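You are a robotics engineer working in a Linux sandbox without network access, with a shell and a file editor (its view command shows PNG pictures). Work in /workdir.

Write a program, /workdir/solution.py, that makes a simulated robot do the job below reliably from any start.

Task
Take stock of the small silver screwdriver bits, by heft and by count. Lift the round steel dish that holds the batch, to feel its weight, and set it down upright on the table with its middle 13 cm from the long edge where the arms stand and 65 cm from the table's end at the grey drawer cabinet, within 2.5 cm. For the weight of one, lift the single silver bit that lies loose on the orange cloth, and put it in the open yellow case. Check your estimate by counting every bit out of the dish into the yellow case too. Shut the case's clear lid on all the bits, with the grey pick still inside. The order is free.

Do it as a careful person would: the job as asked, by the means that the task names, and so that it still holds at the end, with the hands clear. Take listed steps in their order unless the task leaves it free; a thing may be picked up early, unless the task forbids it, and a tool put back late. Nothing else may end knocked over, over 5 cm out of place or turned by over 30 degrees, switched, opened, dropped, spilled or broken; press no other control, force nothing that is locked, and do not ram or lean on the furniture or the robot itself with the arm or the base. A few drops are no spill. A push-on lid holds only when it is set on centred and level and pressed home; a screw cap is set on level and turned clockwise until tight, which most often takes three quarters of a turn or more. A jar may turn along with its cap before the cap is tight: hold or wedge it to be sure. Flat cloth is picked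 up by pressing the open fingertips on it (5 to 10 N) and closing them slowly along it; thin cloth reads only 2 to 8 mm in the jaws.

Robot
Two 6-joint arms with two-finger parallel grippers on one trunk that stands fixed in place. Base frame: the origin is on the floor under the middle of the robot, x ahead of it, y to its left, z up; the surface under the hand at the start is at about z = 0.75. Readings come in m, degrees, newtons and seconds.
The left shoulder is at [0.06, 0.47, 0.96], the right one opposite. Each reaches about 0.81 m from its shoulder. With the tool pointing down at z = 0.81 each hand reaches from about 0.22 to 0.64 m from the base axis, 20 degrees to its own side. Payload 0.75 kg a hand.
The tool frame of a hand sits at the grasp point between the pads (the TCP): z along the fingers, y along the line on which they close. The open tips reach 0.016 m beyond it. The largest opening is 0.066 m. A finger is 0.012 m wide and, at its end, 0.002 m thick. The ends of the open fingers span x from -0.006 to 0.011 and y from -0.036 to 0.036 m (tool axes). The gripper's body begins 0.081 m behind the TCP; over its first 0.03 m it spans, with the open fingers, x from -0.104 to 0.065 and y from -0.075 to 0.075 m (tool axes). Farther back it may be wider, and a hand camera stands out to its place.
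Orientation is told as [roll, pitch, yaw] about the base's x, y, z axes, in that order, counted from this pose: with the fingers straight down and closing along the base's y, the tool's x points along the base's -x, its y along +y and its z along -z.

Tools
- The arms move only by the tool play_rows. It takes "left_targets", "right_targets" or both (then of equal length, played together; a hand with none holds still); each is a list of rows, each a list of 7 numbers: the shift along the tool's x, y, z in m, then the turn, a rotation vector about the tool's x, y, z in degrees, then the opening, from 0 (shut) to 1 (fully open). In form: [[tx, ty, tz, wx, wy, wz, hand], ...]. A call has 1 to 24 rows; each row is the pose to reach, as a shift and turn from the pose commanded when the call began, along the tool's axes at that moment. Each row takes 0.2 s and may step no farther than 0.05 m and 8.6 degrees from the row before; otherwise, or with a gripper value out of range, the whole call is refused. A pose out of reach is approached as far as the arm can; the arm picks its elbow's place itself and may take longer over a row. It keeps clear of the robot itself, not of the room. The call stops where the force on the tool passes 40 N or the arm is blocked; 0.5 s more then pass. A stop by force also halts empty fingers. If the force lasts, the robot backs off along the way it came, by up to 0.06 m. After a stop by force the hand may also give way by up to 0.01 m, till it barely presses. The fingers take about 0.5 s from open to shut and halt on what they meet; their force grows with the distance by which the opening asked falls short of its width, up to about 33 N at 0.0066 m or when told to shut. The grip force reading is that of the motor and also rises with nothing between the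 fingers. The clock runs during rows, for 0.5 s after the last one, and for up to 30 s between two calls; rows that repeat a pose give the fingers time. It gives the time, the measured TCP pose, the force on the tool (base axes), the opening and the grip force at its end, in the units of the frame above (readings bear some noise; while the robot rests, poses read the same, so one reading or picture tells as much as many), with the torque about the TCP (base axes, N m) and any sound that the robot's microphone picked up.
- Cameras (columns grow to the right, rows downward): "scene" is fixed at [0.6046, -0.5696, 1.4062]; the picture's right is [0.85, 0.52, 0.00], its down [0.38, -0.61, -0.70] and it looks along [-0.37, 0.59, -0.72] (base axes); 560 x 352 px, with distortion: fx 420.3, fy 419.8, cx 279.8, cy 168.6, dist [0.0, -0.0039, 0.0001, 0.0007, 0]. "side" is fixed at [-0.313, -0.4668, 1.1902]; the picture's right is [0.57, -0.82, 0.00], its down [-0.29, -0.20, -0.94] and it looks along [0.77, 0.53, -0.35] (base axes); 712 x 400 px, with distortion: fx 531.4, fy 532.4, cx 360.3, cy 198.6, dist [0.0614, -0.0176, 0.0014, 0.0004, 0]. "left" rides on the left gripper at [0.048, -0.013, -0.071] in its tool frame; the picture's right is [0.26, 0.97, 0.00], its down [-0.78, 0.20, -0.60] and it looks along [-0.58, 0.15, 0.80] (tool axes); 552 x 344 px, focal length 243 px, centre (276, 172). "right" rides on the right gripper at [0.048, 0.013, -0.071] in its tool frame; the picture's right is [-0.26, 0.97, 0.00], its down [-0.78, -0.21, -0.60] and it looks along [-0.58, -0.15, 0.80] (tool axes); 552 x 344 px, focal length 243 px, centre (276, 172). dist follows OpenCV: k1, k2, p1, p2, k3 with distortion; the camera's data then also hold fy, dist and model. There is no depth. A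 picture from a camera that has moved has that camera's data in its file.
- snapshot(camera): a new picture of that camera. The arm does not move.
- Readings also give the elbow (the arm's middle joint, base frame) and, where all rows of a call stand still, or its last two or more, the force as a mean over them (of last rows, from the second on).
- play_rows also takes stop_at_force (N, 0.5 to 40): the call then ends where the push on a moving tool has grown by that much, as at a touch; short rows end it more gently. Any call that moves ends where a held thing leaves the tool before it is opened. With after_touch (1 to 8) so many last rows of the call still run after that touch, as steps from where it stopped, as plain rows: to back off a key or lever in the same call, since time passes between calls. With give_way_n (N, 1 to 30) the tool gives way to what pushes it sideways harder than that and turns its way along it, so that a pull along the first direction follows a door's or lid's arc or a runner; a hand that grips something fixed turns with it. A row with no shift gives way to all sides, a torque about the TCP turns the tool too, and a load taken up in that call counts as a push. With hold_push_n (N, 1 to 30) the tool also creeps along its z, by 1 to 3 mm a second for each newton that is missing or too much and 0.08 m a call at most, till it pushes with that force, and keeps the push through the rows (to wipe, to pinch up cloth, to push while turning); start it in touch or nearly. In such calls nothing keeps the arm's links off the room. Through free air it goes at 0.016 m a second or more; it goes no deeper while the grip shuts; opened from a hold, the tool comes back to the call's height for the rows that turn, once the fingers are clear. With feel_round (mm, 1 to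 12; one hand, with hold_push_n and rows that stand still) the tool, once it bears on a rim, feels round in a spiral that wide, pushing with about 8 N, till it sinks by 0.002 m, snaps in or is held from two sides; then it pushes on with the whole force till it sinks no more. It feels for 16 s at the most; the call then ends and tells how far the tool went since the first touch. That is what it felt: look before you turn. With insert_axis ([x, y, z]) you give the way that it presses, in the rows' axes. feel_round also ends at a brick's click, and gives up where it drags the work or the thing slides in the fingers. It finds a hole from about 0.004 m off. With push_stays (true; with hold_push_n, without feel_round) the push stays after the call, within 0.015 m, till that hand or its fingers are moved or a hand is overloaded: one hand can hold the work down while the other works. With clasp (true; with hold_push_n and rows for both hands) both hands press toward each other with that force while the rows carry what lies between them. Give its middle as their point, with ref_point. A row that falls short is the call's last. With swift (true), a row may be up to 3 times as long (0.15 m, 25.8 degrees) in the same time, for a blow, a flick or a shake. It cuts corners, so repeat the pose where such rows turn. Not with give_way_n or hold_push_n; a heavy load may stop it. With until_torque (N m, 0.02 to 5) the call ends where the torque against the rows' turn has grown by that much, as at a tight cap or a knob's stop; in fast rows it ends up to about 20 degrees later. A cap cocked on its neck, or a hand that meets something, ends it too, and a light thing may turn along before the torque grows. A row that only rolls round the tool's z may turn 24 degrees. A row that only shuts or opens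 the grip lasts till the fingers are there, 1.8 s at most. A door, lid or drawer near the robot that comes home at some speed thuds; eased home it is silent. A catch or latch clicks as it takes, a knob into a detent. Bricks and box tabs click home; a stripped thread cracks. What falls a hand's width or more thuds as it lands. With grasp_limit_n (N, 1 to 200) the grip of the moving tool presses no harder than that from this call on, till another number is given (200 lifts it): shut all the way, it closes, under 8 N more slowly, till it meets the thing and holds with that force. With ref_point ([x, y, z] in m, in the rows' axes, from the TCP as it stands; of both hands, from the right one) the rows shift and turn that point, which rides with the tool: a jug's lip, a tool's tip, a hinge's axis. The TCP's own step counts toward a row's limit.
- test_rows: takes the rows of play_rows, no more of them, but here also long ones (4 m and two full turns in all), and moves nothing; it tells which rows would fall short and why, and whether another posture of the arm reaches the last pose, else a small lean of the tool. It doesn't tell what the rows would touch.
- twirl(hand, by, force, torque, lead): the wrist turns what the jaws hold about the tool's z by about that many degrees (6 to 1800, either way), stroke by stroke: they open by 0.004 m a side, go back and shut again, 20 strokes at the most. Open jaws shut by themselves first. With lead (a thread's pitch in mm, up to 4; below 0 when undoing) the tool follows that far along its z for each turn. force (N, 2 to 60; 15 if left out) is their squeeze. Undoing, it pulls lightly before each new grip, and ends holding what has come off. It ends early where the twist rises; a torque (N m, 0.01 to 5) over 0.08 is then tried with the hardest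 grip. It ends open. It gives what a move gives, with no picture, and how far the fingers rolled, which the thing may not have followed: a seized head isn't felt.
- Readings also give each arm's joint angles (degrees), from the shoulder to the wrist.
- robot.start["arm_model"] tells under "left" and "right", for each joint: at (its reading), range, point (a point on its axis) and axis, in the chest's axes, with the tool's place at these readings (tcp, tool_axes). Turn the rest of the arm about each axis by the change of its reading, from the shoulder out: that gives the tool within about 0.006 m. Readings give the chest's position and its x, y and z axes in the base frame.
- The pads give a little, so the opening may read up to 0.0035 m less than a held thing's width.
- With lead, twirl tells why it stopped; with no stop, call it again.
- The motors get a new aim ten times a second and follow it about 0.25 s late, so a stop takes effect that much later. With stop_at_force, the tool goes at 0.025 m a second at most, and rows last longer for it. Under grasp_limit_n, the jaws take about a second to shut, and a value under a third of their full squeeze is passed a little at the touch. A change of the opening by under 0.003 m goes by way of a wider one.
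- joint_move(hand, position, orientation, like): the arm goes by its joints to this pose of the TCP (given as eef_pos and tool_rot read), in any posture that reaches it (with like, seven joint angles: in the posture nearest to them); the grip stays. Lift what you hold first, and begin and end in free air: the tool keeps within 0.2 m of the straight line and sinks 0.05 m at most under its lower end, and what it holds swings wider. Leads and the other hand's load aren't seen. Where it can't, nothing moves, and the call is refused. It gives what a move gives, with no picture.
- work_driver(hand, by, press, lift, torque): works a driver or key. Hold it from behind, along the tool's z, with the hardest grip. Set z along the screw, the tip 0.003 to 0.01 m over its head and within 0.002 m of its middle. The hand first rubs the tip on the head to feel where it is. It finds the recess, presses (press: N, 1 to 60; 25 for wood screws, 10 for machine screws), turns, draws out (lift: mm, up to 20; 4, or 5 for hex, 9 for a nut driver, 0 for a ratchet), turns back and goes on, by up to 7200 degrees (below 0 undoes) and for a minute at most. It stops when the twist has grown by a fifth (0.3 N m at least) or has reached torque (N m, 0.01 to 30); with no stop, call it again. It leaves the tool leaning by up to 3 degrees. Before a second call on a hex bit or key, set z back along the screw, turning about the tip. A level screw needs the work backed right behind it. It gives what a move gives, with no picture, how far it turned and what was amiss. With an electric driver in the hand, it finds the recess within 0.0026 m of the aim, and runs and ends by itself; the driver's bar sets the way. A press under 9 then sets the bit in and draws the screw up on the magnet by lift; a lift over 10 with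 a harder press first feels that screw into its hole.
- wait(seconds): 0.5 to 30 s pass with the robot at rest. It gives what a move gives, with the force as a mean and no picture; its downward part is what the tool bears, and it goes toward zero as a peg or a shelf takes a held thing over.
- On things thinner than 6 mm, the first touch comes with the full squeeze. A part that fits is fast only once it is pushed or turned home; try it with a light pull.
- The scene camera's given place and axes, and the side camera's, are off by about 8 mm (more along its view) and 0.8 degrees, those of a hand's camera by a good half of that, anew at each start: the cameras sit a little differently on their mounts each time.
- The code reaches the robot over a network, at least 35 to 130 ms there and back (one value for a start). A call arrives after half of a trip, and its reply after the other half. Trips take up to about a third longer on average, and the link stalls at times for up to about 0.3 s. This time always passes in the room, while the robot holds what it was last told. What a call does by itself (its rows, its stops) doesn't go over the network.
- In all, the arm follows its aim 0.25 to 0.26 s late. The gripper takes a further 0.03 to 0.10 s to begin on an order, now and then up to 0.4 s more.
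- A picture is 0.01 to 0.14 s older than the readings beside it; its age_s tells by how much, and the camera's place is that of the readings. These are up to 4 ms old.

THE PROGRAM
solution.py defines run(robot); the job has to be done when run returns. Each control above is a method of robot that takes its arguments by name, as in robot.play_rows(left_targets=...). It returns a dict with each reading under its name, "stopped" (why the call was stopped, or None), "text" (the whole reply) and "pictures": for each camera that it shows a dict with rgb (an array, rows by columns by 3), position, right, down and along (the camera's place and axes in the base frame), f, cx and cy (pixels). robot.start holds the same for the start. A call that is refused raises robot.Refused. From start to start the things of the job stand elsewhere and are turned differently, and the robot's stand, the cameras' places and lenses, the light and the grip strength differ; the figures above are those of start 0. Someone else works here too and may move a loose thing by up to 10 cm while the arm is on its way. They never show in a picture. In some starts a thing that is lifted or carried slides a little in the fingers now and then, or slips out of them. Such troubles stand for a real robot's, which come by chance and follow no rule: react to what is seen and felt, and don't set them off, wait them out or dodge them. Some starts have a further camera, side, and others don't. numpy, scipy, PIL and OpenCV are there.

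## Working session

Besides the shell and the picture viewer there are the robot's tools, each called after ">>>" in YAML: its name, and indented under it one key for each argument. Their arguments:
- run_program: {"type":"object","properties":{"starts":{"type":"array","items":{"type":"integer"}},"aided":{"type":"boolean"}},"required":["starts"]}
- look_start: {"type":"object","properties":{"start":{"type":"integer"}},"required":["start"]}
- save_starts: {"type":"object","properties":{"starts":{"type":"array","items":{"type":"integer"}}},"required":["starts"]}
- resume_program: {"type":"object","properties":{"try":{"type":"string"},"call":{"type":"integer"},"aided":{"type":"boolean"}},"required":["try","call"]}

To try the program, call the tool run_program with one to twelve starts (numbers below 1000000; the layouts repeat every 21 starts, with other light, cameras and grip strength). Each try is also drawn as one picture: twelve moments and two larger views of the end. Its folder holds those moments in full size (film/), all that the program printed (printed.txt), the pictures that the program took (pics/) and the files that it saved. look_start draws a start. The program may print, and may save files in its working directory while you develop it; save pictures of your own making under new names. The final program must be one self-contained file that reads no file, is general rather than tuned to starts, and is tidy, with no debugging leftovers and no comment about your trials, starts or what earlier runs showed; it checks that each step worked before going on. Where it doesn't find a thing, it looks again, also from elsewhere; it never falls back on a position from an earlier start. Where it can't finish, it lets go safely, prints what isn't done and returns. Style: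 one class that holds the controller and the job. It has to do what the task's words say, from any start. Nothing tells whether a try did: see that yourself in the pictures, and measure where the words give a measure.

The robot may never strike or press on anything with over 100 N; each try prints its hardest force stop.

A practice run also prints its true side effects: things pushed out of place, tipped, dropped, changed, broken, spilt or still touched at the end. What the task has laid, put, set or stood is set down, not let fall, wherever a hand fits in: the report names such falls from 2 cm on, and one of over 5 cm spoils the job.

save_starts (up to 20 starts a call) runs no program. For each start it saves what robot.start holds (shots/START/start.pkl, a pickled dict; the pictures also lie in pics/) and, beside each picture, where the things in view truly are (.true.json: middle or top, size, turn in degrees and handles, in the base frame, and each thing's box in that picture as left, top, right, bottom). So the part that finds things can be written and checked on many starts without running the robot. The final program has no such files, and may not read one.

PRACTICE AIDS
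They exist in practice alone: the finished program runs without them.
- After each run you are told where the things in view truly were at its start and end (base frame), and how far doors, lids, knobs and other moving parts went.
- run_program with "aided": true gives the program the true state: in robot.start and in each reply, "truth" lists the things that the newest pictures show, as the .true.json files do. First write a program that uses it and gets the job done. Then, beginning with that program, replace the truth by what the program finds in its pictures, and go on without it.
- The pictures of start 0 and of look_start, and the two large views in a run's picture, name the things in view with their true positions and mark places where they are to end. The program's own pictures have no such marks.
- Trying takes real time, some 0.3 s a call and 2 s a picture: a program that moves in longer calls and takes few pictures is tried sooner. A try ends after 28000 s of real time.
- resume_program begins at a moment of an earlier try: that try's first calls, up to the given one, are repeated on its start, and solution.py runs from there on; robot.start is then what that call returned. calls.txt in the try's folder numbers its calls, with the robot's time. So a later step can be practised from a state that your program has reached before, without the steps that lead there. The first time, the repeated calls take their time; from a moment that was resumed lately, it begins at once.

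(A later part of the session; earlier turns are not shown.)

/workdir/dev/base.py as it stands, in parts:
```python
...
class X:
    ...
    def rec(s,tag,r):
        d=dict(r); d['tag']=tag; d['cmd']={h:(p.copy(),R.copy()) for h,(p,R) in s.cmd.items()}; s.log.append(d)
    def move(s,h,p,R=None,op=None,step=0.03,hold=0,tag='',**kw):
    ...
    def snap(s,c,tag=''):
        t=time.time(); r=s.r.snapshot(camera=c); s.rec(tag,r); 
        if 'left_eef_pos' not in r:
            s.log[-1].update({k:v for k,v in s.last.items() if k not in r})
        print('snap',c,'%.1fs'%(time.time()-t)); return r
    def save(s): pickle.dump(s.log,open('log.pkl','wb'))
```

View /workdir/view/a.png

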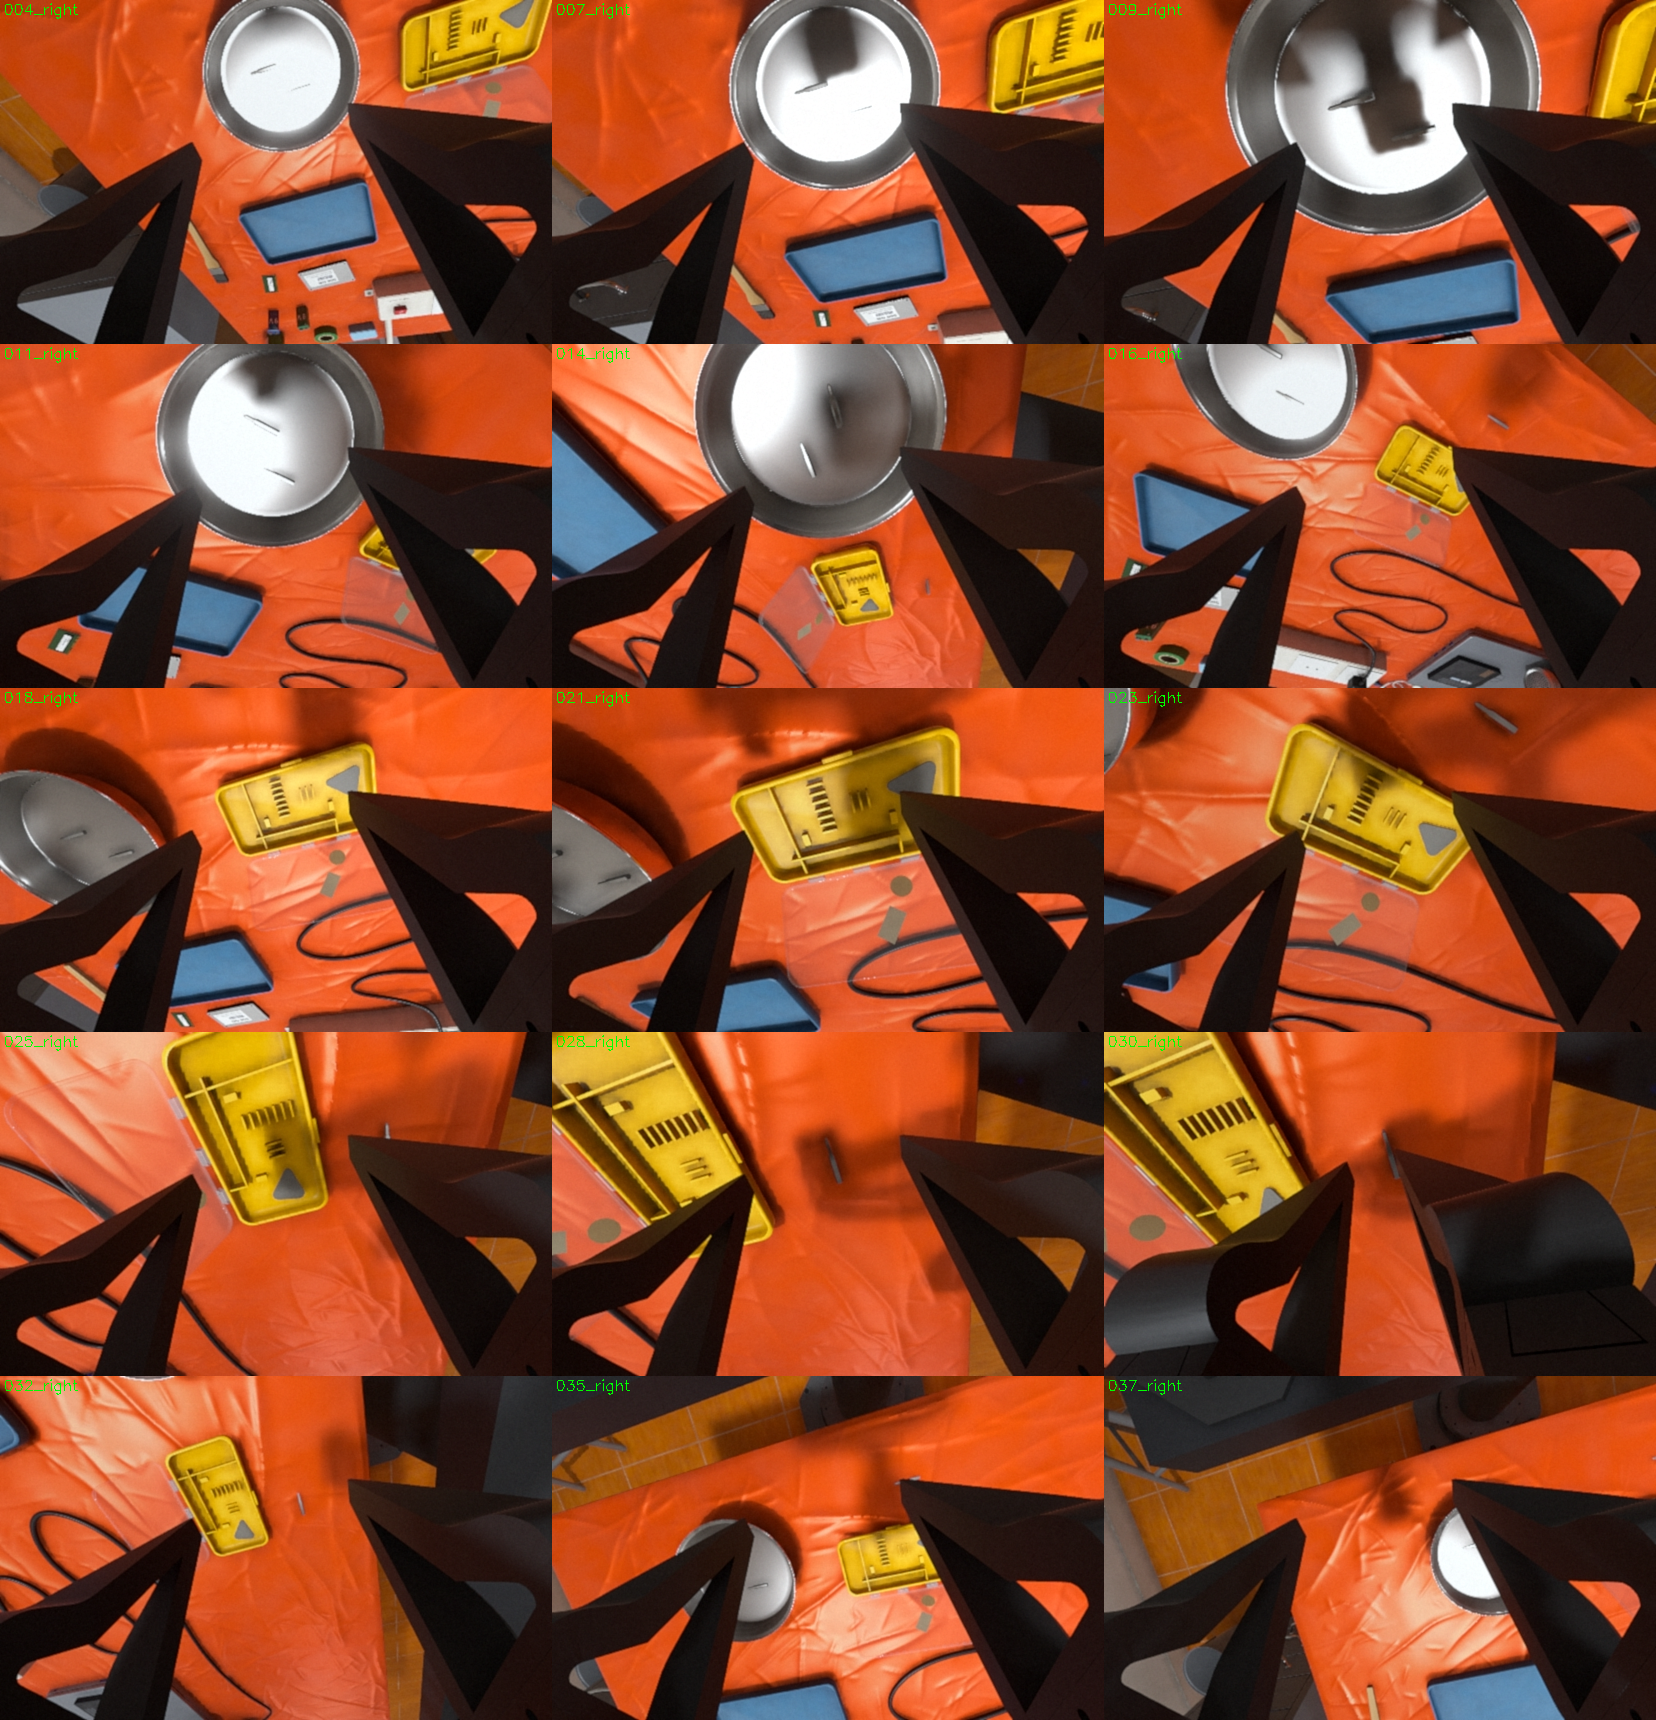

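```bash
cd /workdir; python3 - <<'E'
import cv2,numpy as np
a=cv2.imread('runs/003_start0/pics/021_right.png')[20:320,160:460]
b=cv2.imread('runs/003_start0/pics/028_right.png')[0:300,0:300]
cv2.imwrite('view/a.png',cv2.resize(np.hstack([a,b]),None,fx=2.6,fy=2.6,interpolation=cv2.INTER_CUBIC))
E
cat > dev/kin.py <<'E'
import numpy as np
from scipy.spatial.transform import Rotation as Rot
R0=np.diag([-1.,1.,-1.])
def rot(r,p,y): return Rot.from_euler('xyz',[r,p,y],degrees=True).as_matrix()@R0
J=[0,1,3,4,5,6]
class Kin:
    def __init__(s,m,chest=(0,0,0.96)):
        s.at=np.radians(np.array(m['at'])[J]); s.pt=np.array(m['point'])[J]+chest; s.ax=np.array(m['axis'])[J]; s.ax/=np.linalg.norm(s.ax,axis=1)[:,None]
        s.tcp=np.array(m['tcp'])+chest; u,_,v=np.linalg.svd(np.array(m['tool_axes']).T); s.R=u@v
    def fk(s,q,jac=False):
        R=np.eye(3);t=np.zeros(3);A=[];P=[]
        for a,p,d in zip(s.ax,s.pt,q-s.at):
            A.append(R@a);P.append(R@p+t)
            r=Rot.from_rotvec(a*d).as_matrix(); t=t+R@(p-r@p); R=R@r
        x=R@s.tcp+t
        if jac:
            A=np.array(A);P=np.array(P); return x,R@s.R,np.vstack([np.cross(A,x-P).T,A.T])
        return x,R@s.R
    def ik(s,p,R,q):
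        q=q.copy()
        for i in range(30):
            x,Q,Jm=s.fk(q,True); e=np.r_[p-x,Rot.from_matrix(R@Q.T).as_rotvec()]
            d=np.linalg.solve(Jm,e); q+=d*min(1,0.5/np.abs(d).max()) if np.abs(d).max()>0 else 0
            if np.abs(e).max()<1e-7:break
        return q
E
python3 - <<'E'
import sys;sys.path.insert(0,'dev')
from kin import *
import pickle
np.set_printoptions(suppress=True,linewidth=200,precision=2)
L=pickle.load(open('runs/003_start0/log.pkl','rb'))
K=Kin(L[0]['arm_model']['right']);qp=None
for r in L:
    if 'taken' in r: continue
    q=np.radians(np.array(r['right_joint angles'])[J]); x,R,Jm=K.fk(q,True)
    qm=K.ik(np.array(r['right_eef_pos']),rot(*r['right_tool_rot']),q)
    qc=K.ik(*r['cmd']['right'],q)
    tau=Jm.T@np.r_[r['right_wrist_force'],r['right_wrist_torque']]
    print(r['tag'],'fkerr',(x-r['right_eef_pos'])*1000,'dq',np.degrees(qm-qp).round(0) if qp is not None else '','meas-cmd',np.degrees(qm-qc),'tau',tau); qp=qm
E
```

```text
start fkerr [-0.25  0.23  0.02] dq  meas-cmd [0. 0. 0. 0. 0. 0.] tau [-0.22 -0.58 -0.22 -0.16  0.15  0.  ]
 fkerr [-0.25  0.13  0.02] dq [ 0.  0. -0. -0.  0.  0.] meas-cmd [ 0.05  0.06 -0.07 -0.08  0.08  0.06] tau [-0.43  0.07 -0.27 -0.14 -0.4  -0.  ]
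0 fkerr [0.06 0.25 0.44] dq [ -4.   0.  14.  -0. -15.  -4.] meas-cmd [ 0.23 -0.65 -0.47 -0.04  0.39  0.24] tau [ 0.54 -2.02 -1.93  0.35  0.01  0.05]
1 fkerr [-0.25 -0.17 -0.34] dq [ -0.   6.   7.   0. -13.  -0.] meas-cmd [ 0.11 -0.67 -0.44  0.06  0.33 -0.02] tau [ 0.4  -2.09 -1.8   0.32  0.02  0.06]
2 fkerr [-0.5  -0.07 -0.59] dq [ -1.   8.   1.  -0. -10.  -1.] meas-cmd [ 0.22 -0.6  -0.5   0.05  0.47  0.18] tau [ 0.11 -1.92 -1.28  0.14  0.16  0.03]
3 fkerr [-0.12  0.35 -0.12] dq [ -0.  -5.  -3.  -0.  10. -45.] meas-cmd [ 0.03  1.35  0.11 -0.07  0.15  0.37] tau [ 0.05  3.09  1.77  0.18 -0.47  0.08]
4 fkerr [ 0.32 -0.01  0.18] dq [ -1.   1.  -0.   0.  -3. -46.] meas-cmd [ 0.09 -0.62  0.28  0.13  0.15  0.12] tau [-0.09  0.5   3.75 -0.03  2.5  -0.  ]
5 fkerr [-0.05  0.1   0.38] dq [ 12.   2. -21.  -0.  20.  57.] meas-cmd [-0.25 -0.45  0.14 -0.11  0.11 -0.33] tau [-0.38  1.04  4.76 -0.28  2.75 -0.06]
6 fkerr [-0.06 -0.05  0.57] dq [  7.  17. -14.  -0.  -3.  52.] meas-cmd [-0.01 -0.56  0.66 -0.32 -0.19 -0.01] tau [-0.34  1.85  5.36 -0.2   3.45 -0.07]
7 fkerr [-0.55  0.19 -0.49] dq [-2.  7. -1.  0. -6. -2.] meas-cmd [ 0.13 -0.31  0.21 -0.27  0.41  0.24] tau [ 0.02  1.39  5.12 -0.04  3.73  0.01]
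8 fkerr [-0.09 -0.22 -0.18] dq [ -0.  -0.  -1.  -0.   2. -44.] meas-cmd [ 0.1   1.3   0.09 -0.35 -0.04  0.72] tau [-0.46  3.53  3.42 -0.03  1.03  0.06]
9 fkerr [-0.08 -0.22 -0.23] dq [ -1.   0.  -2.   0.   1. -46.] meas-cmd [ 0.14  0.06  0.2  -0.27  0.05  0.14] tau [0.21 0.81 2.99 0.07 2.25 0.01]
10 fkerr [-0.15  0.03  0.02] dq [ 8.  0.  7. -0. -6.  8.] meas-cmd [-0.2   1.89 -0.35 -0.42  0.09 -0.11] tau [-0.63 -0.77 -5.62 -0.13 -3.85 -0.  ]
11 fkerr [0.29 0.3  0.44] dq [ 0.  0.  1. -0. -4.  0.] meas-cmd [-0.11 -0.58 -0.33 -0.62  0.25  0.19] tau [-0.44 -2.93 -2.22 -0.13 -0.35  0.01]
12 fkerr [ 0.18  0.26 -0.03] dq [ -6. -19.   5.   0.  16.  -6.] meas-cmd [ 0.12  1.75 -0.18 -0.27 -0.03  0.09] tau [ 0.41  1.45 -2.34  0.08 -2.75  0.01]
13 fkerr [-0.16 -0.1   0.15] dq [ -8.  10. -16.  18.  22.  82.] meas-cmd [ 0.1  -0.36 -0.3  -0.29 -0.06 -0.12] tau [ 0.76 -0.32  1.44 -0.01  1.18  0.02]
14 fkerr [ 0.08 -0.02 -0.05] dq [-26. -33.  41.  -9.  -1. -27.] meas-cmd [-0.07  1.12 -0.41  0.44 -0.12 -0.19] tau [-0.29  0.1  -4.06  0.42 -2.95  0.01]
```

View /workdir/view/a.png

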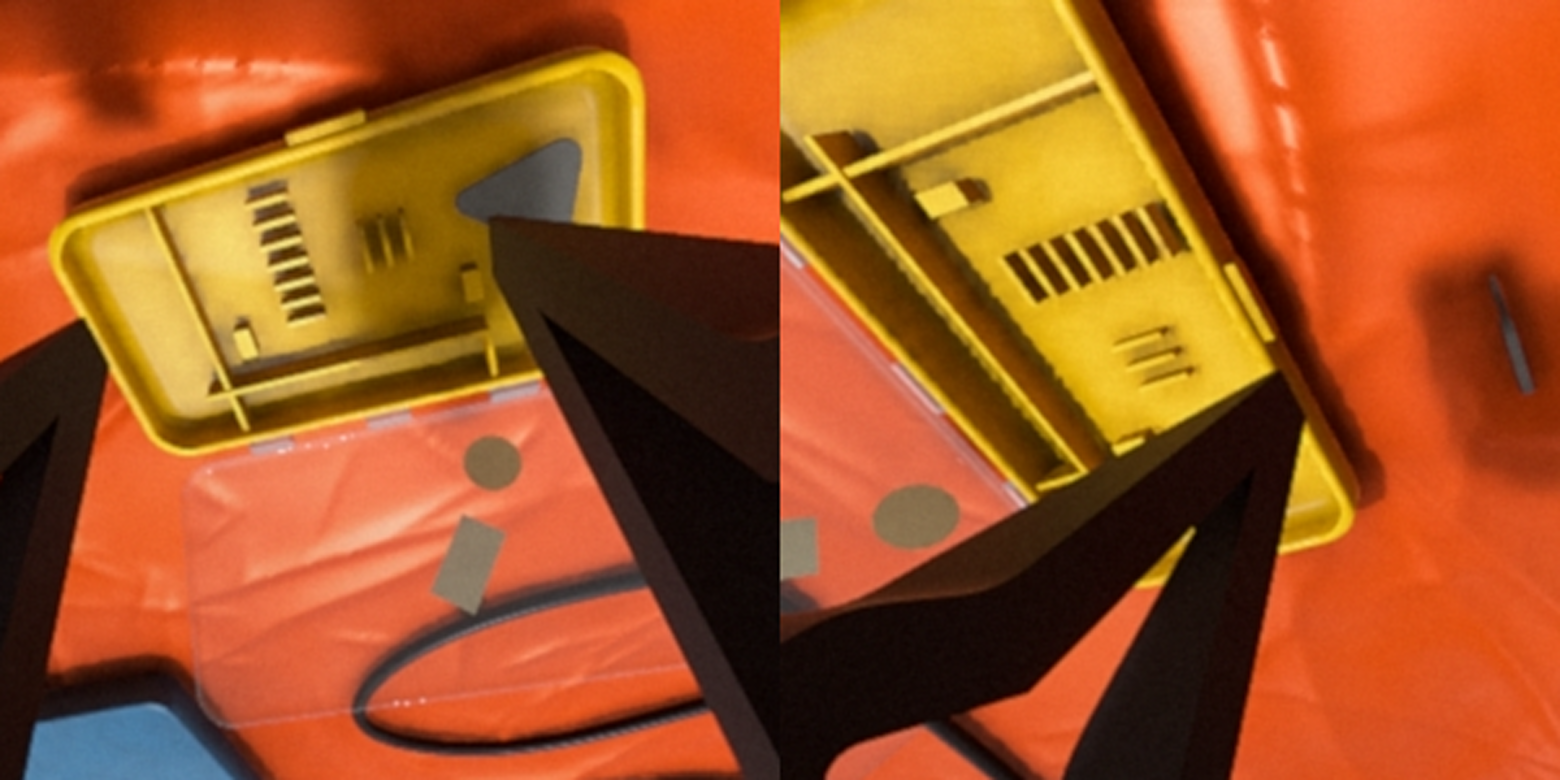

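```bash
cd /workdir; python3 - <<'E'
import pickle
L=pickle.load(open('runs/003_start0/log.pkl','rb'))
for r in L:
    if 'taken' in r and r['tag'] in('0','7','13','14'):
        t=r['truth']; 
        print(r['tag'],type(t), [(x['name'][:10],x.get('box')) for x in (t['things'] if isinstance(t,dict) and 'things' in t else t)] if not isinstance(t,dict) or 'things' in t else t)
print(r['truth'])
E
```

```text
0 <class 'list'> [('steel part', None), ('orange wor', None), ('driver bit', None), ('yellow bit', None), ('driver bit', None), ('driver bit', None), ('bit case l', None), ('plastic op', None), ('blue parts', None), ('dusting br', None), ('hair dryer', None)]
7 <class 'list'> [('steel part', None), ('orange wor', None), ('driver bit', None), ('yellow bit', None), ('driver bit', None), ('driver bit', None), ('bit case l', None), ('plastic op', None), ('hair dryer', None), ('blue parts', None)]
13 <class 'list'> [('steel part', None), ('orange wor', None), ('driver bit', None), ('yellow bit', None), ('driver bit', None), ('driver bit', None), ('bit case l', None), ('plastic op', None), ('blue parts', None), ('hair dryer', None)]
14 <class 'list'> [('steel part', None), ('orange wor', None), ('driver bit', None), ('yellow bit', None), ('driver bit', None), ('driver bit', None), ('bit case l', None), ('plastic op', None), ('blue parts', None), ('dusting br', None), ('hair dryer', None)]
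[{'name': 'steel parts dish', 'centre': [0.38, -0.25, 0.771], 'size': [0.15, 0.146, 0.042], 'yaw': -90.0, 'tilt': 0, 'foot_top_z': [0.75, 0.792]}, {'name': 'orange work table', 'top': [0.69, 0.372, 0.75], 'size': [1.825, 0.89], 'yaw': -90.0}, {'name': 'driver bit', 'centre': [0.316, -0.03, 0.752], 'size': [0.028, 0.004, 0.005], 'yaw': -90.0, 'tilt': 30, 'foot_top_z': [0.749, 0.755]}, {'name': 'yellow bit case', 'centre': [0.399, -0.06, 0.756], 'size': [0.13, 0.074, 0.013], 'yaw': -90.0, 'tilt': 0, 'foot_top_z': [0.75, 0.763]}, {'name': 'driver bit', 'centre': [0.396, -0.235, 0.766], 'size': [0.028, 0.004, 0.005], 'yaw': -90.0, 'tilt': 30, 'foot_top_z': [0.763, 0.769]}, {'name': 'driver bit', 'centre': [0.366, -0.265, 0.766], 'size': [0.028, 0.004, 0.005], 'yaw': -90.0, 'tilt': 30, 'foot_top_z': [0.763, 0.769]}, {'name': 'bit case lid', 'centre': [0.465, -0.06, 0.786], 'handles': [[0.484, -0.06, 0.815]], 'moves': 'turns', 'axis': [0.0, 1.0, 0.0], 'pivot': [0.437, -0.06, 0.759], 'now': 125.3, 'shut_open': [0.0, 180.0]}, {'name': 'plastic opening pick', 'centre': [0.393, -0.019, 0.755], 'size': [0.028, 0.025, 0.001], 'yaw': -90.0, 'tilt': 0, 'foot_top_z': [0.754, 0.755]}, {'name': 'blue parts tray', 'centre': [0.62, -0.27, 0.759], 'size': [0.2, 0.14, 0.018], 'yaw': -87.0, 'tilt': 0, 'foot_top_z': [0.75, 0.768]}, {'name': 'dusting brush', 'centre': [0.644, -0.47, 0.754], 'size': [0.188, 0.026, 0.008], 'yaw': -6.0, 'tilt': 0, 'foot_top_z': [0.75, 0.758]}, {'name': 'hair dryer cord', 'centre': [0.626, 0.108, 0.756], 'corners': [[0.845, 0.065, 0.808], [0.548, 0.495, 0.759], [0.506, 0.456, 0.753], [0.596, -0.108, 0.753]], 'top_z': 0.808}]
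```

```bash
cd /workdir; cat > dev/fit.py <<'E'
import numpy as np,cv2
from scipy.spatial.transform import Rotation as Rot
from scipy.ndimage import map_coordinates,gaussian_filter
from scipy.optimize import least_squares
def camR(c):
    u,_,v=np.linalg.svd(np.array([c['right'],c['down'],c['along']]).T); return u@v
def proj(c,pos,R,P):
    q=(P-pos)@R; z=np.maximum(q[:,2],1e-3); x=q[:,0]/z;y=q[:,1]/z
    if 'dist' in c:
        k1,k2,p1,p2,k3=c['dist'];r=x*x+y*y;g=1+k1*r+k2*r*r+k3*r**3
        x,y=x*g+2*p1*x*y+p2*(r+2*x*x),y*g+p1*(r+2*y*y)+2*p2*x*y
    return np.c_[c['cx']+c['f']*x,c['cy']+c.get('fy',c['f'])*y]
def rrect(a,b,r,step=0.003):
    P=[];N=[]
    for k,(sx,sy) in enumerate([(1,1),(-1,1),(-1,-1),(1,-1)]):
        for t in np.linspace(0,np.pi/2,4,endpoint=False)+k*np.pi/2:
            n=np.array([np.cos(t),np.sin(t)]);P.append(np.array([sx*(a-r),sy*(b-r)])+r*n);N.append(n)
        t=(k+1)*np.pi/2;n=np.array([np.cos(t),np.sin(t)]);p=np.array([sx*(a-r),sy*(b-r)])+r*n;d=np.array([-n[1],n[0]])
        L=2*((a if k%2==0 else b)-r);m=int(L/0.004) if step else 20
        for u in np.linspace(0,L,20,endpoint=False):P.append(p+u*d);N.append(n)
    return np.array(P),np.array(N)
def lift(P,z): return np.c_[P,np.full(len(P),z)]
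def rz(a): return np.array([[np.cos(a),-np.sin(a)],[np.sin(a),np.cos(a)]])
def feats(rgb):
    f=gaussian_filter(rgb.astype(float),(0.5,0.5,0));r,g,b=f[...,0],f[...,1],f[...,2]
    return dict(case=(g-b)/150,dish=-(r-b)/150,table=(r-g)/150,tray=(b-r)/200,dark=f.max(2)<62)
def curves(T,g):
    # g: case a,b,r,z,dx ; dish r,z ; tray z
    out={}
    P,N=rrect(g[0],g[1],g[2]); ok=~((P[:,0]<0)&(np.abs(P[:,1])<0.013))
    out['case']=(lift(P[ok]+T['case']+[g[4],0],g[3]),lift(N[ok],0))
    t=np.linspace(0,2*np.pi,90,endpoint=False);N=np.c_[np.cos(t),np.sin(t)]
    out['dish']=(lift(T['dish']+g[5]*N,g[6]),lift(N,0))
    x0,y0=T['corner']+g[7:9];u=np.linspace(0.01,1.0,70);v=np.linspace(0.01,0.85,60)
    out['table']=(lift(np.r_[np.c_[x0+0*u,y0+u],np.c_[x0+v,y0+0*v]],0.75),np.r_[np.tile([-1,0,0],(70,1)),np.tile([0,-1,0],(60,1))])
    P,N=rrect(g[9],g[10],0.008);Q=rz(np.radians(3))
    out['tray']=(lift(P@Q.T+T['tray'],g[11]),lift(N@Q.T,0))
    return out
def search(F,dark,uv,n,w):
    s=np.arange(-w,w+.01,0.5);X=uv[:,None,:]+s[None,:,None]*n[:,None,:]
    h,W=F.shape; v=map_coordinates(F,[X[...,1]-.5+PIX,X[...,0]-.5+PIX],order=1,mode='nearest')
    d=v[:,:-2]-v[:,2:];k=d[:,1:-1].argmax(1)+1;i=np.arange(len(k))
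    a,b,c=d[i,k-1],d[i,k],d[i,k+1];off=s[k+1]+0.25*np.clip((a-c)/(a-2*b+c-1e-9),-1,1)
    e=uv+off[:,None]*n
    ok=(b>0.08)&(e[:,0]>3)&(e[:,0]<W-3)&(e[:,1]>3)&(e[:,1]<h-3)
    ee=np.clip(e.astype(int),0,[W-1,h-1]); ok&=~dark[ee[:,1],ee[:,0]]
    return e,ok
PIX=0.5
def measure(c,pos,R,F,C,w,mask):
    M={}
    for k,(P,N) in C.items():
        uv=proj(c,pos,R,P);t=proj(c,pos,R,P+1e-4*np.cross([0,0,1],N))-uv;n=np.c_[t[:,1],-t[:,0]];n/=np.linalg.norm(n,axis=1)[:,None]+1e-12
        n*=np.sign(((proj(c,pos,R,P+1e-4*N)-uv)*n).sum(1))[:,None]
        e,ok=search(F[k],mask,uv,n,w); ok&=((P-pos)@R)[:,2]>0.02
        M[k]=(np.nonzero(ok)[0],e[ok],n[ok])
    return M
def resid(c,pos,R,C,M):
    return np.concatenate([((proj(c,pos,R,C[k][0][i])-e)*n).sum(1) for k,(i,e,n) in M.items()])
def fingermask(rgb):
    m=(gaussian_filter(rgb.astype(float),(1,1,0)).max(2)<75).astype(np.uint8)
    m=cv2.morphologyEx(m,cv2.MORPH_OPEN,np.ones((5,5)));m[:100]=0
    n,l=cv2.connectedComponents(m);keep=set(l[-1])|set(l[:,0])|set(l[:,-1]);keep.discard(0)
    return cv2.dilate(np.isin(l,list(keep)).astype(np.uint8),np.ones((9,9)))>0
G0=np.array([0.036,0.065,0.008,0.7615,0.001,0.075,0.791,0,0,0.07,0.1,0.768])
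def fitpose(c,T,g,x0=None,ws=(30,30,15,8,4,3)):
    F=feats(c['rgb']);mask=fingermask(c['rgb']);C=curves(T,g);p0,Rr=np.array(c['position']),camR(c)
    x=np.zeros(6) if x0 is None else x0
    f=lambda x:(p0+x[:3]*1e-3,Rot.from_rotvec(np.radians(x[3:])).as_matrix()@Rr)
    for w in ws:
        M=measure(c,*f(x),F,C,w,mask)
        s=least_squares(lambda x:np.r_[resid(c,*f(x),C,M),x[:3]/15*w/4,x[3:]/5],x,loss='cauchy',f_scale=max(0.6,w/6));x=s.x
    r=resid(c,*f(x),C,M)
    return x,f(x),M,r
def truthT(th):
    d={t['name']:t for t in th};dish=np.array(d['steel parts dish']['centre'][:2])
    return dict(dish=dish,case=dish+[0.019,0.19],corner=dish+[-0.135,-0.29],tray=dish+[0.24,-0.02])
def draw(c,pose,C,M=None):
    im=c['rgb'][:,:,::-1].copy()
    for k,(P,N) in C.items():
        for u in proj(c,*pose,P):
            if np.abs(u).max()<2000: cv2.circle(im,(int(round(u[0])),int(round(u[1]))),1,(0,255,0),-1)
    return im
E
cat > dev/an1.py <<'E'
import sys;sys.path.insert(0,'dev')
from fit import *
import pickle
np.set_printoptions(suppress=True,linewidth=200,precision=2)
L=pickle.load(open('runs/003_start0/log.pkl','rb'));T=truthT(L[0]['truth'])
V=[r for r in L if 'taken' in r];g=G0.copy()
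res=[fitpose(r['pictures']['right'],T,g) for r in V]
for it in range(3):
    X=np.array([a[0] for a in res])
    def f(z):
        C=curves(T,G0+z[:12]*1e-3);o=[z[:12]/np.array([3,.3,3,3,3,3,2,4,4,2,2,2])]
        for r,a,x in zip(V,res,z[12:].reshape(-1,6)):
            c=r['pictures']['right'];o.append(resid(c,c['position']+x[:3]*1e-3,Rot.from_rotvec(np.radians(x[3:])).as_matrix()@camR(c),C,a[2]));o.append(x/20)
        return np.concatenate(o)
    z=least_squares(f,np.r_[(g-G0)*1e3,X.ravel()],loss='cauchy',f_scale=0.6,max_nfev=15).x;g=G0+z[:12]*1e-3;print(g*1000)
    res=[fitpose(r['pictures']['right'],T,g,x,(4,3)) for r,x in zip(V,z[12:].reshape(-1,6))]
for r,a in zip(V,res): print(r['tag'],r['right_tool_rot'],a[0],len(a[3]),np.median(np.abs(a[3])).round(2),{k:len(m[0]) for k,m in a[2].items()})
ims=[draw(r['pictures']['right'],a[1],curves(T,g)) for r,a in zip(V,res)]
cv2.imwrite('view/a.png',np.vstack([np.hstack(ims[k:k+3]) for k in (1,7,13)]))
E
time python3 dev/an1.py
```

```text
[ 36.46  65.8   11.63 761.78   1.65  75.14 792.72  -6.98  -7.31  70.09  99.97 767.59]
[ 36.56  66.    12.01 762.21   1.8   75.25 793.57  -8.92  -9.34  70.05 100.01 768.49]
[ 36.6   66.17  12.   761.57   1.94  75.22 793.85  -8.92  -9.84  70.01  99.97 768.58]
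 [-0.4, 0.5, -0.1] [ 3.01  2.41  7.38 -0.34  1.72 -1.81] 318 0.18 {'case': 85, 'dish': 90, 'table': 47, 'tray': 96}
0 [0.4, -0.6, 0.0] [ 2.63  2.38  7.69 -0.33  1.7  -2.14] 249 0.14 {'case': 70, 'dish': 72, 'table': 11, 'tray': 96}
1 [0.5, -0.6, 0.1] [ 2.4   1.37  8.34 -0.26  1.73 -2.43] 207 0.17 {'case': 45, 'dish': 63, 'table': 3, 'tray': 96}
2 [0.4, -0.5, 0.0] [ 2.16  0.21  8.55  0.12  1.72 -2.64] 152 0.25 {'case': 18, 'dish': 49, 'table': 0, 'tray': 85}
3 [0.2, 1.6, 44.7] [-0.92 -0.14  8.92 -0.34  1.64 -2.4 ] 106 0.17 {'case': 25, 'dish': 60, 'table': 1, 'tray': 20}
4 [-0.1, -0.2, 89.9] [ 0.84 -2.58  8.51 -0.65  2.42 -2.47] 152 0.39 {'case': 91, 'dish': 45, 'table': 15, 'tray': 1}
5 [-0.1, -0.2, 45.1] [ 1.82  0.67  7.45 -0.84  1.95 -2.15] 152 0.16 {'case': 64, 'dish': 53, 'table': 10, 'tray': 25}
6 [-0.1, -0.3, 0.1] [ 2.79  0.4   6.8  -0.73  1.45 -2.25] 132 0.2 {'case': 77, 'dish': 31, 'table': 7, 'tray': 17}
7 [-0.4, 0.0, 0.0] [ 4.3   0.57  6.81 -0.9   1.92 -2.37] 86 0.2 {'case': 67, 'dish': 9, 'table': 0, 'tray': 10}
8 [-0.5, 1.3, 44.5] [-0.14 -3.38  6.25 -0.43  1.22 -2.03] 83 0.14 {'case': 73, 'dish': 8, 'table': 0, 'tray': 2}
9 [0.0, 0.4, 90.1] [ 0.6  -6.42  6.66 -0.61  1.75 -2.15] 76 0.13 {'case': 69, 'dish': 0, 'table': 7, 'tray': 0}
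10 [0.5, 1.6, 90.1] [-1.15 -6.11  4.91 -0.81  1.   -2.32] 43 0.13 {'case': 30, 'dish': 0, 'table': 13, 'tray': 0}
11 [-0.8, -0.3, 90.0] [-0.51 27.56  4.49 -0.69  1.07 -1.72] 26 0.25 {'case': 24, 'dish': 0, 'table': 2, 'tray': 0}
12 [0.7, 1.4, 90.1] [-1.03 -6.11  4.75 -0.41  1.34 -2.1 ] 128 0.19 {'case': 85, 'dish': 5, 'table': 30, 'tray': 8}
13 [0.4, 24.3, 0.4] [ 3.9   1.6   6.6  -1.18  1.11 -1.58] 142 0.24 {'case': 54, 'dish': 39, 'table': 40, 'tray': 9}
14 [0.3, 25.7, 0.1] [ 7.46  4.43  8.24 -0.41  1.88 -1.82] 84 0.2 {'case': 0, 'dish': 37, 'table': 35, 'tray': 12}
real	0m25.754s
user	0m28.474s
sys	0m0.412s
```

View /workdir/view/a.png

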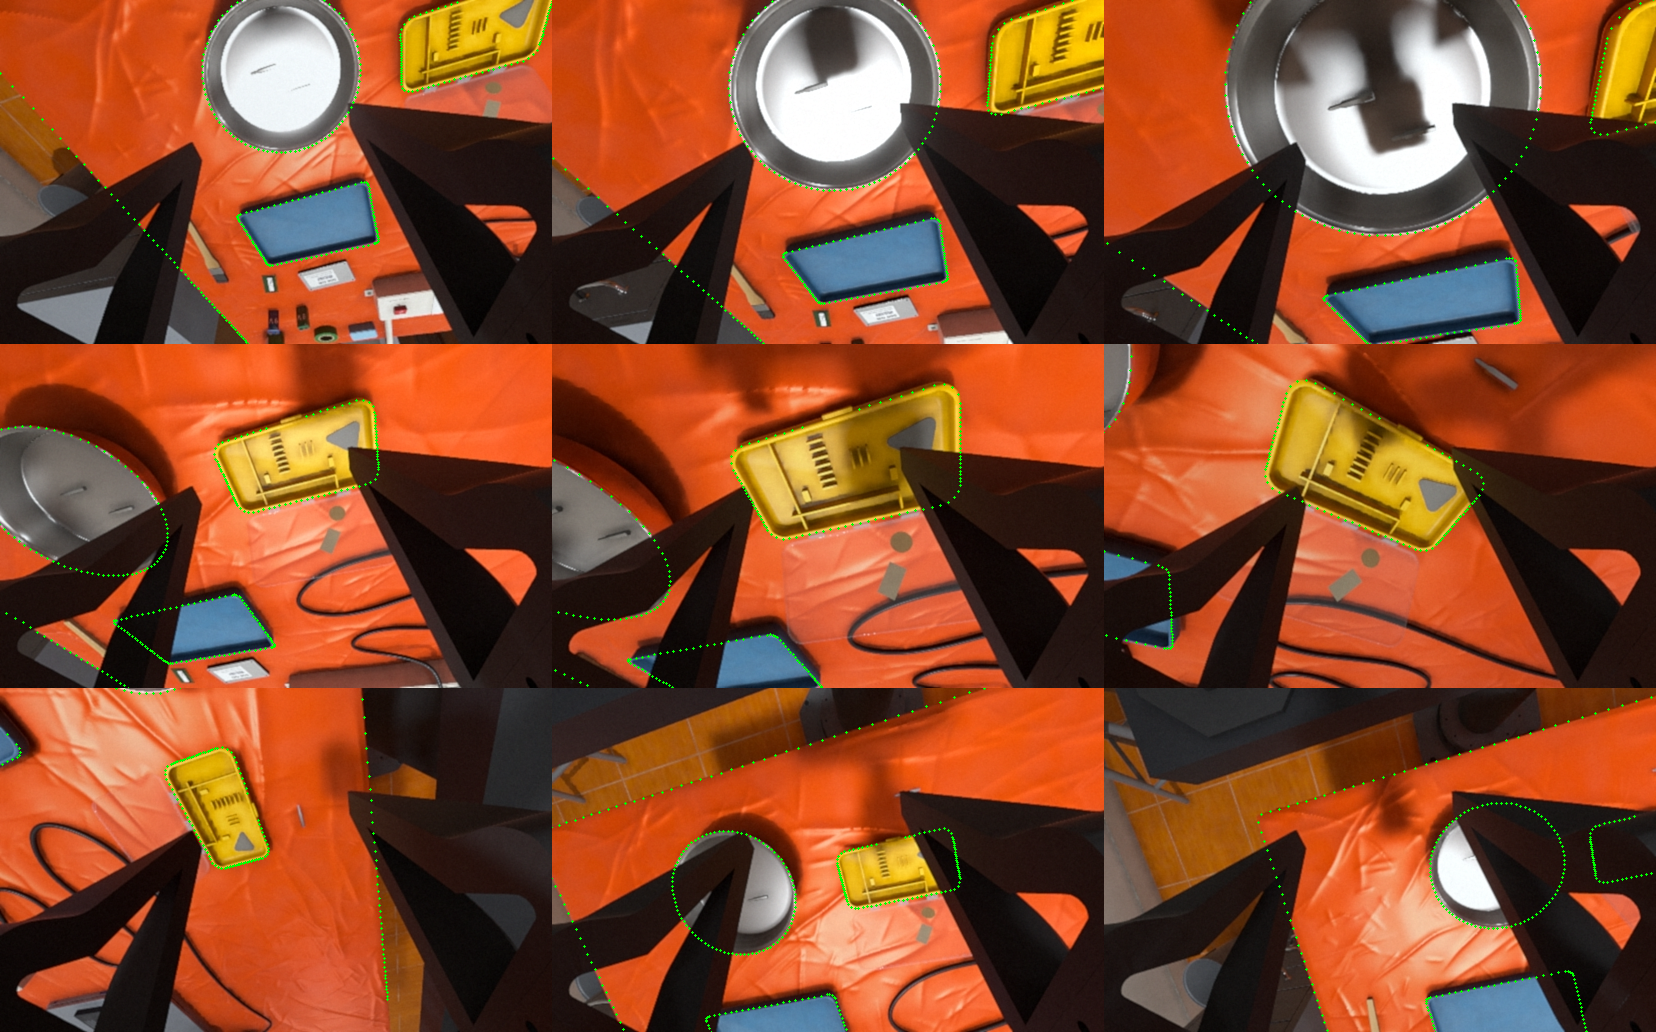

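```bash
cd /workdir; cat dev/base.py > solution.py; cat >> solution.py <<'E'
import builtins
def run(robot):
    x=X(robot)
    T={t['name']:t for t in robot.start['truth']}
    d=np.array(T['steel parts dish']['centre'][:2]); c=d+[0.019,0.19]; g=d+[-0.01,0.35]
    P=builtins.print; 
    f=open('moves.txt','w'); builtins.print=lambda *a,**k:P(*a,file=f)
    try:
        for h,o,sg in(('right','left',-1),('left','right',1)):
            x.move(o,[0.3,-sg*0.36,1.0],rot(0,0,0))
            sh=np.array([0.06,0.47*sg])
            def near(p,r=0.57):
                v=p-sh;n=np.linalg.norm(v);return sh+v*min(1,r/n)
            m=(c+d)/2
            poses=[(m+[-0.06,0],0.97,(0,15,0)),(c+[-0.03,0],0.87,(0,0,0)),(c+[-0.02,0],0.84,(0,0,-sg*45)),(c+[-0.08,0],0.86,(0,0,-sg*90)),(m+[-0.03,0],0.93,(0,0,-sg*90)),
                   (d+[-0.01,0],0.86,(0,0,0)),(d+[0,sg*0.03],0.86,(0,0,-sg*90)),(d+[0,sg*0.05],0.88,(-sg*20,0,-sg*90)),(g+[0,-0.03] if h=='left' else d+[0,-0.12],0.9,(0,0,-sg*90 if h=='left' else 60)),(c+[-0.04,0],0.84,(0,0,0))]
            for k,(p,z,a) in enumerate(poses):
                x.move(h,[*near(p),z],rot(*a),op=[1,1,1,0.5,1,1,1,1,0.25,1][k],tag=f'{h}{k}'); x.snap(h,f'{h}{k}')
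            p=x.cmd[h][0].copy()
            for ax,n in((2,-1),(2,1),(2,1),(2,-1),(0,1),(0,-1),(1,1),(1,-1)):
                for i in range(4):
                    p=p.copy();p[ax]+=0.003*n;x.move(h,p,tag='step')
            r=robot.wait(seconds=2);x.last=r;x.rec('wait',r)
    finally: x.save();builtins.print=P
E
```

```text
(no output)
```

>>> run_program:
  starts: [1,2,3,4,8,14]
  aided: true

```text
start 1: the program ran to its end; ended at 114 s after 108 calls; force stops 0; side effects: none; picture: runs/004_start1/film.png
truly, at the start (base frame, m): steel parts dish middle [0.38, -0.15, 0.771], turned -90.0 degrees; driver bit middle [0.316, 0.07, 0.752], turned -90.0 degrees; yellow bit case middle [0.399, 0.04, 0.756], turned -90.0 degrees; driver bit middle [0.396, -0.135, 0.766], turned -90.0 degrees; driver bit middle [0.366, -0.165, 0.766], turned -90.0 degrees; bit case lid middle [0.465, 0.04, 0.786], turned to 125.3 degrees (shut 0.0, open 180.0); plastic opening pick middle [0.393, 0.081, 0.755], turned -90.0 degrees; blue parts tray middle [0.62, -0.17, 0.759], turned -87.0 degrees; hair dryer cord middle [0.626, 0.208, 0.756]
truly, at the end (base frame, m): steel parts dish middle [0.38, -0.15, 0.771], turned -90.0 degrees; orange work table top [0.69, 0.472, 0.75], turned -90.0 degrees; driver bit middle [0.316, 0.07, 0.752], turned -90.0 degrees; yellow bit case middle [0.399, 0.04, 0.756], turned -90.0 degrees; driver bit middle [0.396, -0.135, 0.766], turned -90.0 degrees; driver bit middle [0.366, -0.165, 0.766], turned -90.0 degrees; bit case lid middle [0.465, 0.04, 0.786], turned to 125.3 degrees (shut 0.0, open 180.0); plastic opening pick middle [0.393, 0.081, 0.755], turned -90.0 degrees; hair dryer cord middle [0.626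, 0.208, 0.756]; blue parts tray middle [0.62, -0.17, 0.759], turned -87.0 degrees; dusting brush middle [0.644, -0.37, 0.754], turned -6.0 degrees
truly, parts that move: bit case lid turns from 0 (shut) to 180 (open) degrees: 125.3 at the start, 125.3 to 125.3 on the way, 125.3 at the end

start 2: the program ran to its end; ended at 106 s after 108 calls; force stops 0; side effects: none; picture: runs/004_start2/film.png
truly, at the start (base frame, m): steel parts dish middle [0.33, -0.15, 0.771], turned -90.0 degrees; driver bit middle [0.266, 0.07, 0.752], turned -90.0 degrees; yellow bit case middle [0.349, 0.04, 0.756], turned -90.0 degrees; driver bit middle [0.346, -0.135, 0.766], turned -90.0 degrees; driver bit middle [0.316, -0.165, 0.766], turned -90.0 degrees; bit case lid middle [0.415, 0.04, 0.786], turned to 125.3 degrees (shut 0.0, open 180.0); plastic opening pick middle [0.343, 0.081, 0.755], turned -90.0 degrees; blue parts tray middle [0.57, -0.17, 0.759], turned -87.0 degrees; hair dryer cord middle [0.576, 0.208, 0.756]; dusting brush middle [0.594, -0.369, 0.754], turned -6.0 degrees
truly, at the end (base frame, m): steel parts dish middle [0.33, -0.15, 0.771], turned -90.0 degrees; orange work table top [0.64, 0.472, 0.75], turned -90.0 degrees; yellow bit case middle [0.349, 0.04, 0.756], turned -90.0 degrees; driver bit middle [0.346, -0.135, 0.766], turned -90.0 degrees; driver bit middle [0.316, -0.165, 0.766], turned -90.0 degrees; bit case lid middle [0.415, 0.04, 0.786], turned to 125.3 degrees (shut 0.0, open 180.0); plastic opening pick middle [0.343, 0.081, 0.755], turned -90.0 degrees; hair dryer cord middle [0.576, 0.208, 0.756]; blue parts tray middle [0.57, -0.17, 0.759], turned -87.0 degrees; dusting brush middle [0.594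, -0.369, 0.754], turned -6.0 degrees
truly, parts that move: bit case lid turns from 0 (shut) to 180 (open) degrees: 125.3 at the start, 125.3 to 125.3 on the way, 125.3 at the end

start 3: the program ran to its end; ended at 106 s after 108 calls; force stops 0; side effects: none; picture: runs/004_start3/film.png
truly, at the start (base frame, m): steel parts dish middle [0.38, -0.25, 0.771], turned -90.0 degrees; driver bit middle [0.316, -0.03, 0.752], turned -90.0 degrees; yellow bit case middle [0.399, -0.06, 0.756], turned -90.0 degrees; driver bit middle [0.396, -0.235, 0.766], turned -90.0 degrees; driver bit middle [0.366, -0.265, 0.766], turned -90.0 degrees; bit case lid middle [0.465, -0.06, 0.786], turned to 125.3 degrees (shut 0.0, open 180.0); plastic opening pick middle [0.393, -0.019, 0.755], turned -90.0 degrees; blue parts tray middle [0.62, -0.27, 0.759], turned -87.0 degrees; dusting brush middle [0.644, -0.469, 0.754], turned -6.0 degrees; hair dryer cord middle [0.626, 0.108, 0.756]
truly, at the end (base frame, m): steel parts dish middle [0.38, -0.25, 0.771], turned -90.0 degrees; orange work table top [0.69, 0.373, 0.75], turned -90.0 degrees; driver bit middle [0.316, -0.03, 0.752], turned -90.0 degrees; yellow bit case middle [0.399, -0.06, 0.756], turned -90.0 degrees; driver bit middle [0.396, -0.235, 0.766], turned -90.0 degrees; driver bit middle [0.366, -0.265, 0.766], turned -90.0 degrees; bit case lid middle [0.465, -0.06, 0.786], turned to 125.3 degrees (shut 0.0, open 180.0); plastic opening pick middle [0.393, -0.019, 0.755], turned -90.0 degrees; hair dryer cord middle [0.626, 0.108, 0.756]; blue parts tray middle [0.62, -0.27, 0.759], turned -87.0 degrees
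truly, parts that move: bit case lid turns from 0 (shut) to 180 (open) degrees: 125.3 at the start, 125.3 to 125.3 on the way, 125.3 at the end

start 4: the program ran to its end; ended at 104 s after 108 calls; force stops 0; side effects: none; picture: runs/004_start4/film.png
truly, at the start (base frame, m): steel parts dish middle [0.38, -0.1, 0.771], turned -90.0 degrees; driver bit middle [0.316, 0.12, 0.752], turned -90.0 degrees; yellow bit case middle [0.399, 0.09, 0.756], turned -90.0 degrees; driver bit middle [0.396, -0.085, 0.766], turned -90.0 degrees; driver bit middle [0.366, -0.115, 0.766], turned -90.0 degrees; bit case lid middle [0.465, 0.09, 0.786], turned to 125.3 degrees (shut 0.0, open 180.0); plastic opening pick middle [0.393, 0.131, 0.755], turned -90.0 degrees; hair dryer cord middle [0.626, 0.258, 0.756]
truly, at the end (base frame, m): steel parts dish middle [0.38, -0.1, 0.771], turned -90.0 degrees; orange work table top [0.69, 0.523, 0.75], turned -90.0 degrees; driver bit middle [0.316, 0.12, 0.752], turned -90.0 degrees; yellow bit case middle [0.399, 0.09, 0.756], turned -90.0 degrees; driver bit middle [0.396, -0.085, 0.766], turned -90.0 degrees; driver bit middle [0.366, -0.115, 0.766], turned -90.0 degrees; bit case lid middle [0.465, 0.09, 0.786], turned to 125.3 degrees (shut 0.0, open 180.0); plastic opening pick middle [0.393, 0.131, 0.755], turned -90.0 degrees; hair dryer cord middle [0.626, 0.258, 0.756]; blue parts tray middle [0.62, -0.12, 0.759], turned -87.0 degrees; dusting brush middle [0.644, -0.319, 0.754], turned -6.0 degrees
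truly, parts that move: bit case lid turns from 0 (shut) to 180 (open) degrees: 125.3 at the start, 125.3 to 125.3 on the way, 125.3 at the end

start 8: the program ran to its end; ended at 113 s after 108 calls; force stops 0; side effects: none; picture: runs/004_start8/film.png
truly, at the start (base frame, m): steel parts dish middle [0.33, -0.1, 0.771], turned -90.0 degrees; driver bit middle [0.266, 0.12, 0.752], turned -90.0 degrees; yellow bit case middle [0.349, 0.09, 0.756], turned -90.0 degrees; driver bit middle [0.346, -0.085, 0.766], turned -90.0 degrees; driver bit middle [0.316, -0.115, 0.766], turned -90.0 degrees; bit case lid middle [0.415, 0.09, 0.786], turned to 125.3 degrees (shut 0.0, open 180.0); plastic opening pick middle [0.343, 0.131, 0.755], turned -90.0 degrees; hair dryer cord middle [0.576, 0.258, 0.756]; blue parts tray middle [0.57, -0.12, 0.759], turned -87.0 degrees
truly, at the end (base frame, m): steel parts dish middle [0.33, -0.1, 0.771], turned -90.0 degrees; orange work table top [0.64, 0.523, 0.75], turned -90.0 degrees; driver bit middle [0.266, 0.12, 0.752], turned -90.0 degrees; yellow bit case middle [0.349, 0.09, 0.756], turned -90.0 degrees; driver bit middle [0.346, -0.085, 0.766], turned -90.0 degrees; driver bit middle [0.316, -0.115, 0.766], turned -90.0 degrees; bit case lid middle [0.415, 0.09, 0.786], turned to 125.3 degrees (shut 0.0, open 180.0); plastic opening pick middle [0.343, 0.131, 0.755], turned -90.0 degrees; hair dryer cord middle [0.576, 0.258, 0.756]; blue parts tray middle [0.57, -0.12, 0.759], turned -87.0 degrees; dusting brush middle [0.594, -0.319, 0.754], turned -6.0 degrees
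truly, parts that move: bit case lid turns from 0 (shut) to 180 (open) degrees: 125.3 at the start, 125.3 to 125.3 on the way, 125.3 at the end

start 14: the program ran to its end; ended at 105 s after 108 calls; force stops 0; side effects: none; picture: runs/004_start14/film.png
truly, at the start (base frame, m): steel parts dish middle [0.33, -0.25, 0.771], turned -90.0 degrees; orange work table top [0.64, 0.373, 0.75], turned -90.0 degrees; driver bit middle [0.266, -0.03, 0.752], turned -90.0 degrees; yellow bit case middle [0.349, -0.06, 0.756], turned -90.0 degrees; driver bit middle [0.346, -0.235, 0.766], turned -90.0 degrees; driver bit middle [0.316, -0.265, 0.766], turned -90.0 degrees; bit case lid middle [0.415, -0.06, 0.786], turned to 125.3 degrees (shut 0.0, open 180.0); plastic opening pick middle [0.343, -0.019, 0.755], turned -90.0 degrees; hair dryer cord middle [0.576, 0.108, 0.756]; blue parts tray middle [0.57, -0.27, 0.759], turned -87.0 degrees; dusting brush middle [0.594, -0.469, 0.754], turned -6.0 degrees; spare memory module middle [0.73, -0.39, 0.752], turned -102.0 degrees
truly, at the end (base frame, m): steel parts dish middle [0.33, -0.25, 0.771], turned -90.0 degrees; orange work table top [0.64, 0.373, 0.75], turned -90.0 degrees; driver bit middle [0.266, -0.03, 0.752], turned -90.0 degrees; yellow bit case middle [0.349, -0.06, 0.756], turned -90.0 degrees; driver bit middle [0.346, -0.235, 0.766], turned -90.0 degrees; driver bit middle [0.316, -0.265, 0.766], turned -90.0 degrees; bit case lid middle [0.415, -0.06, 0.786], turned to 125.3 degrees (shut 0.0, open 180.0); plastic opening pick middle [0.343, -0.019, 0.755], turned -90.0 degrees; hair dryer cord middle [0.576, 0.108, 0.756]; blue parts tray middle [0.57, -0.27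, 0.759], turned -87.0 degrees; dusting brush middle [0.594, -0.469, 0.754], turned -6.0 degrees
truly, parts that move: bit case lid turns from 0 (shut) to 180 (open) degrees: 125.3 at the start, 125.3 to 125.3 on the way, 125.3 at the end; dryer heat switch slides from 0 (shut) to 9 (open) mm: -0 at the start, -0 to -0 on the way, -0 at the end
```

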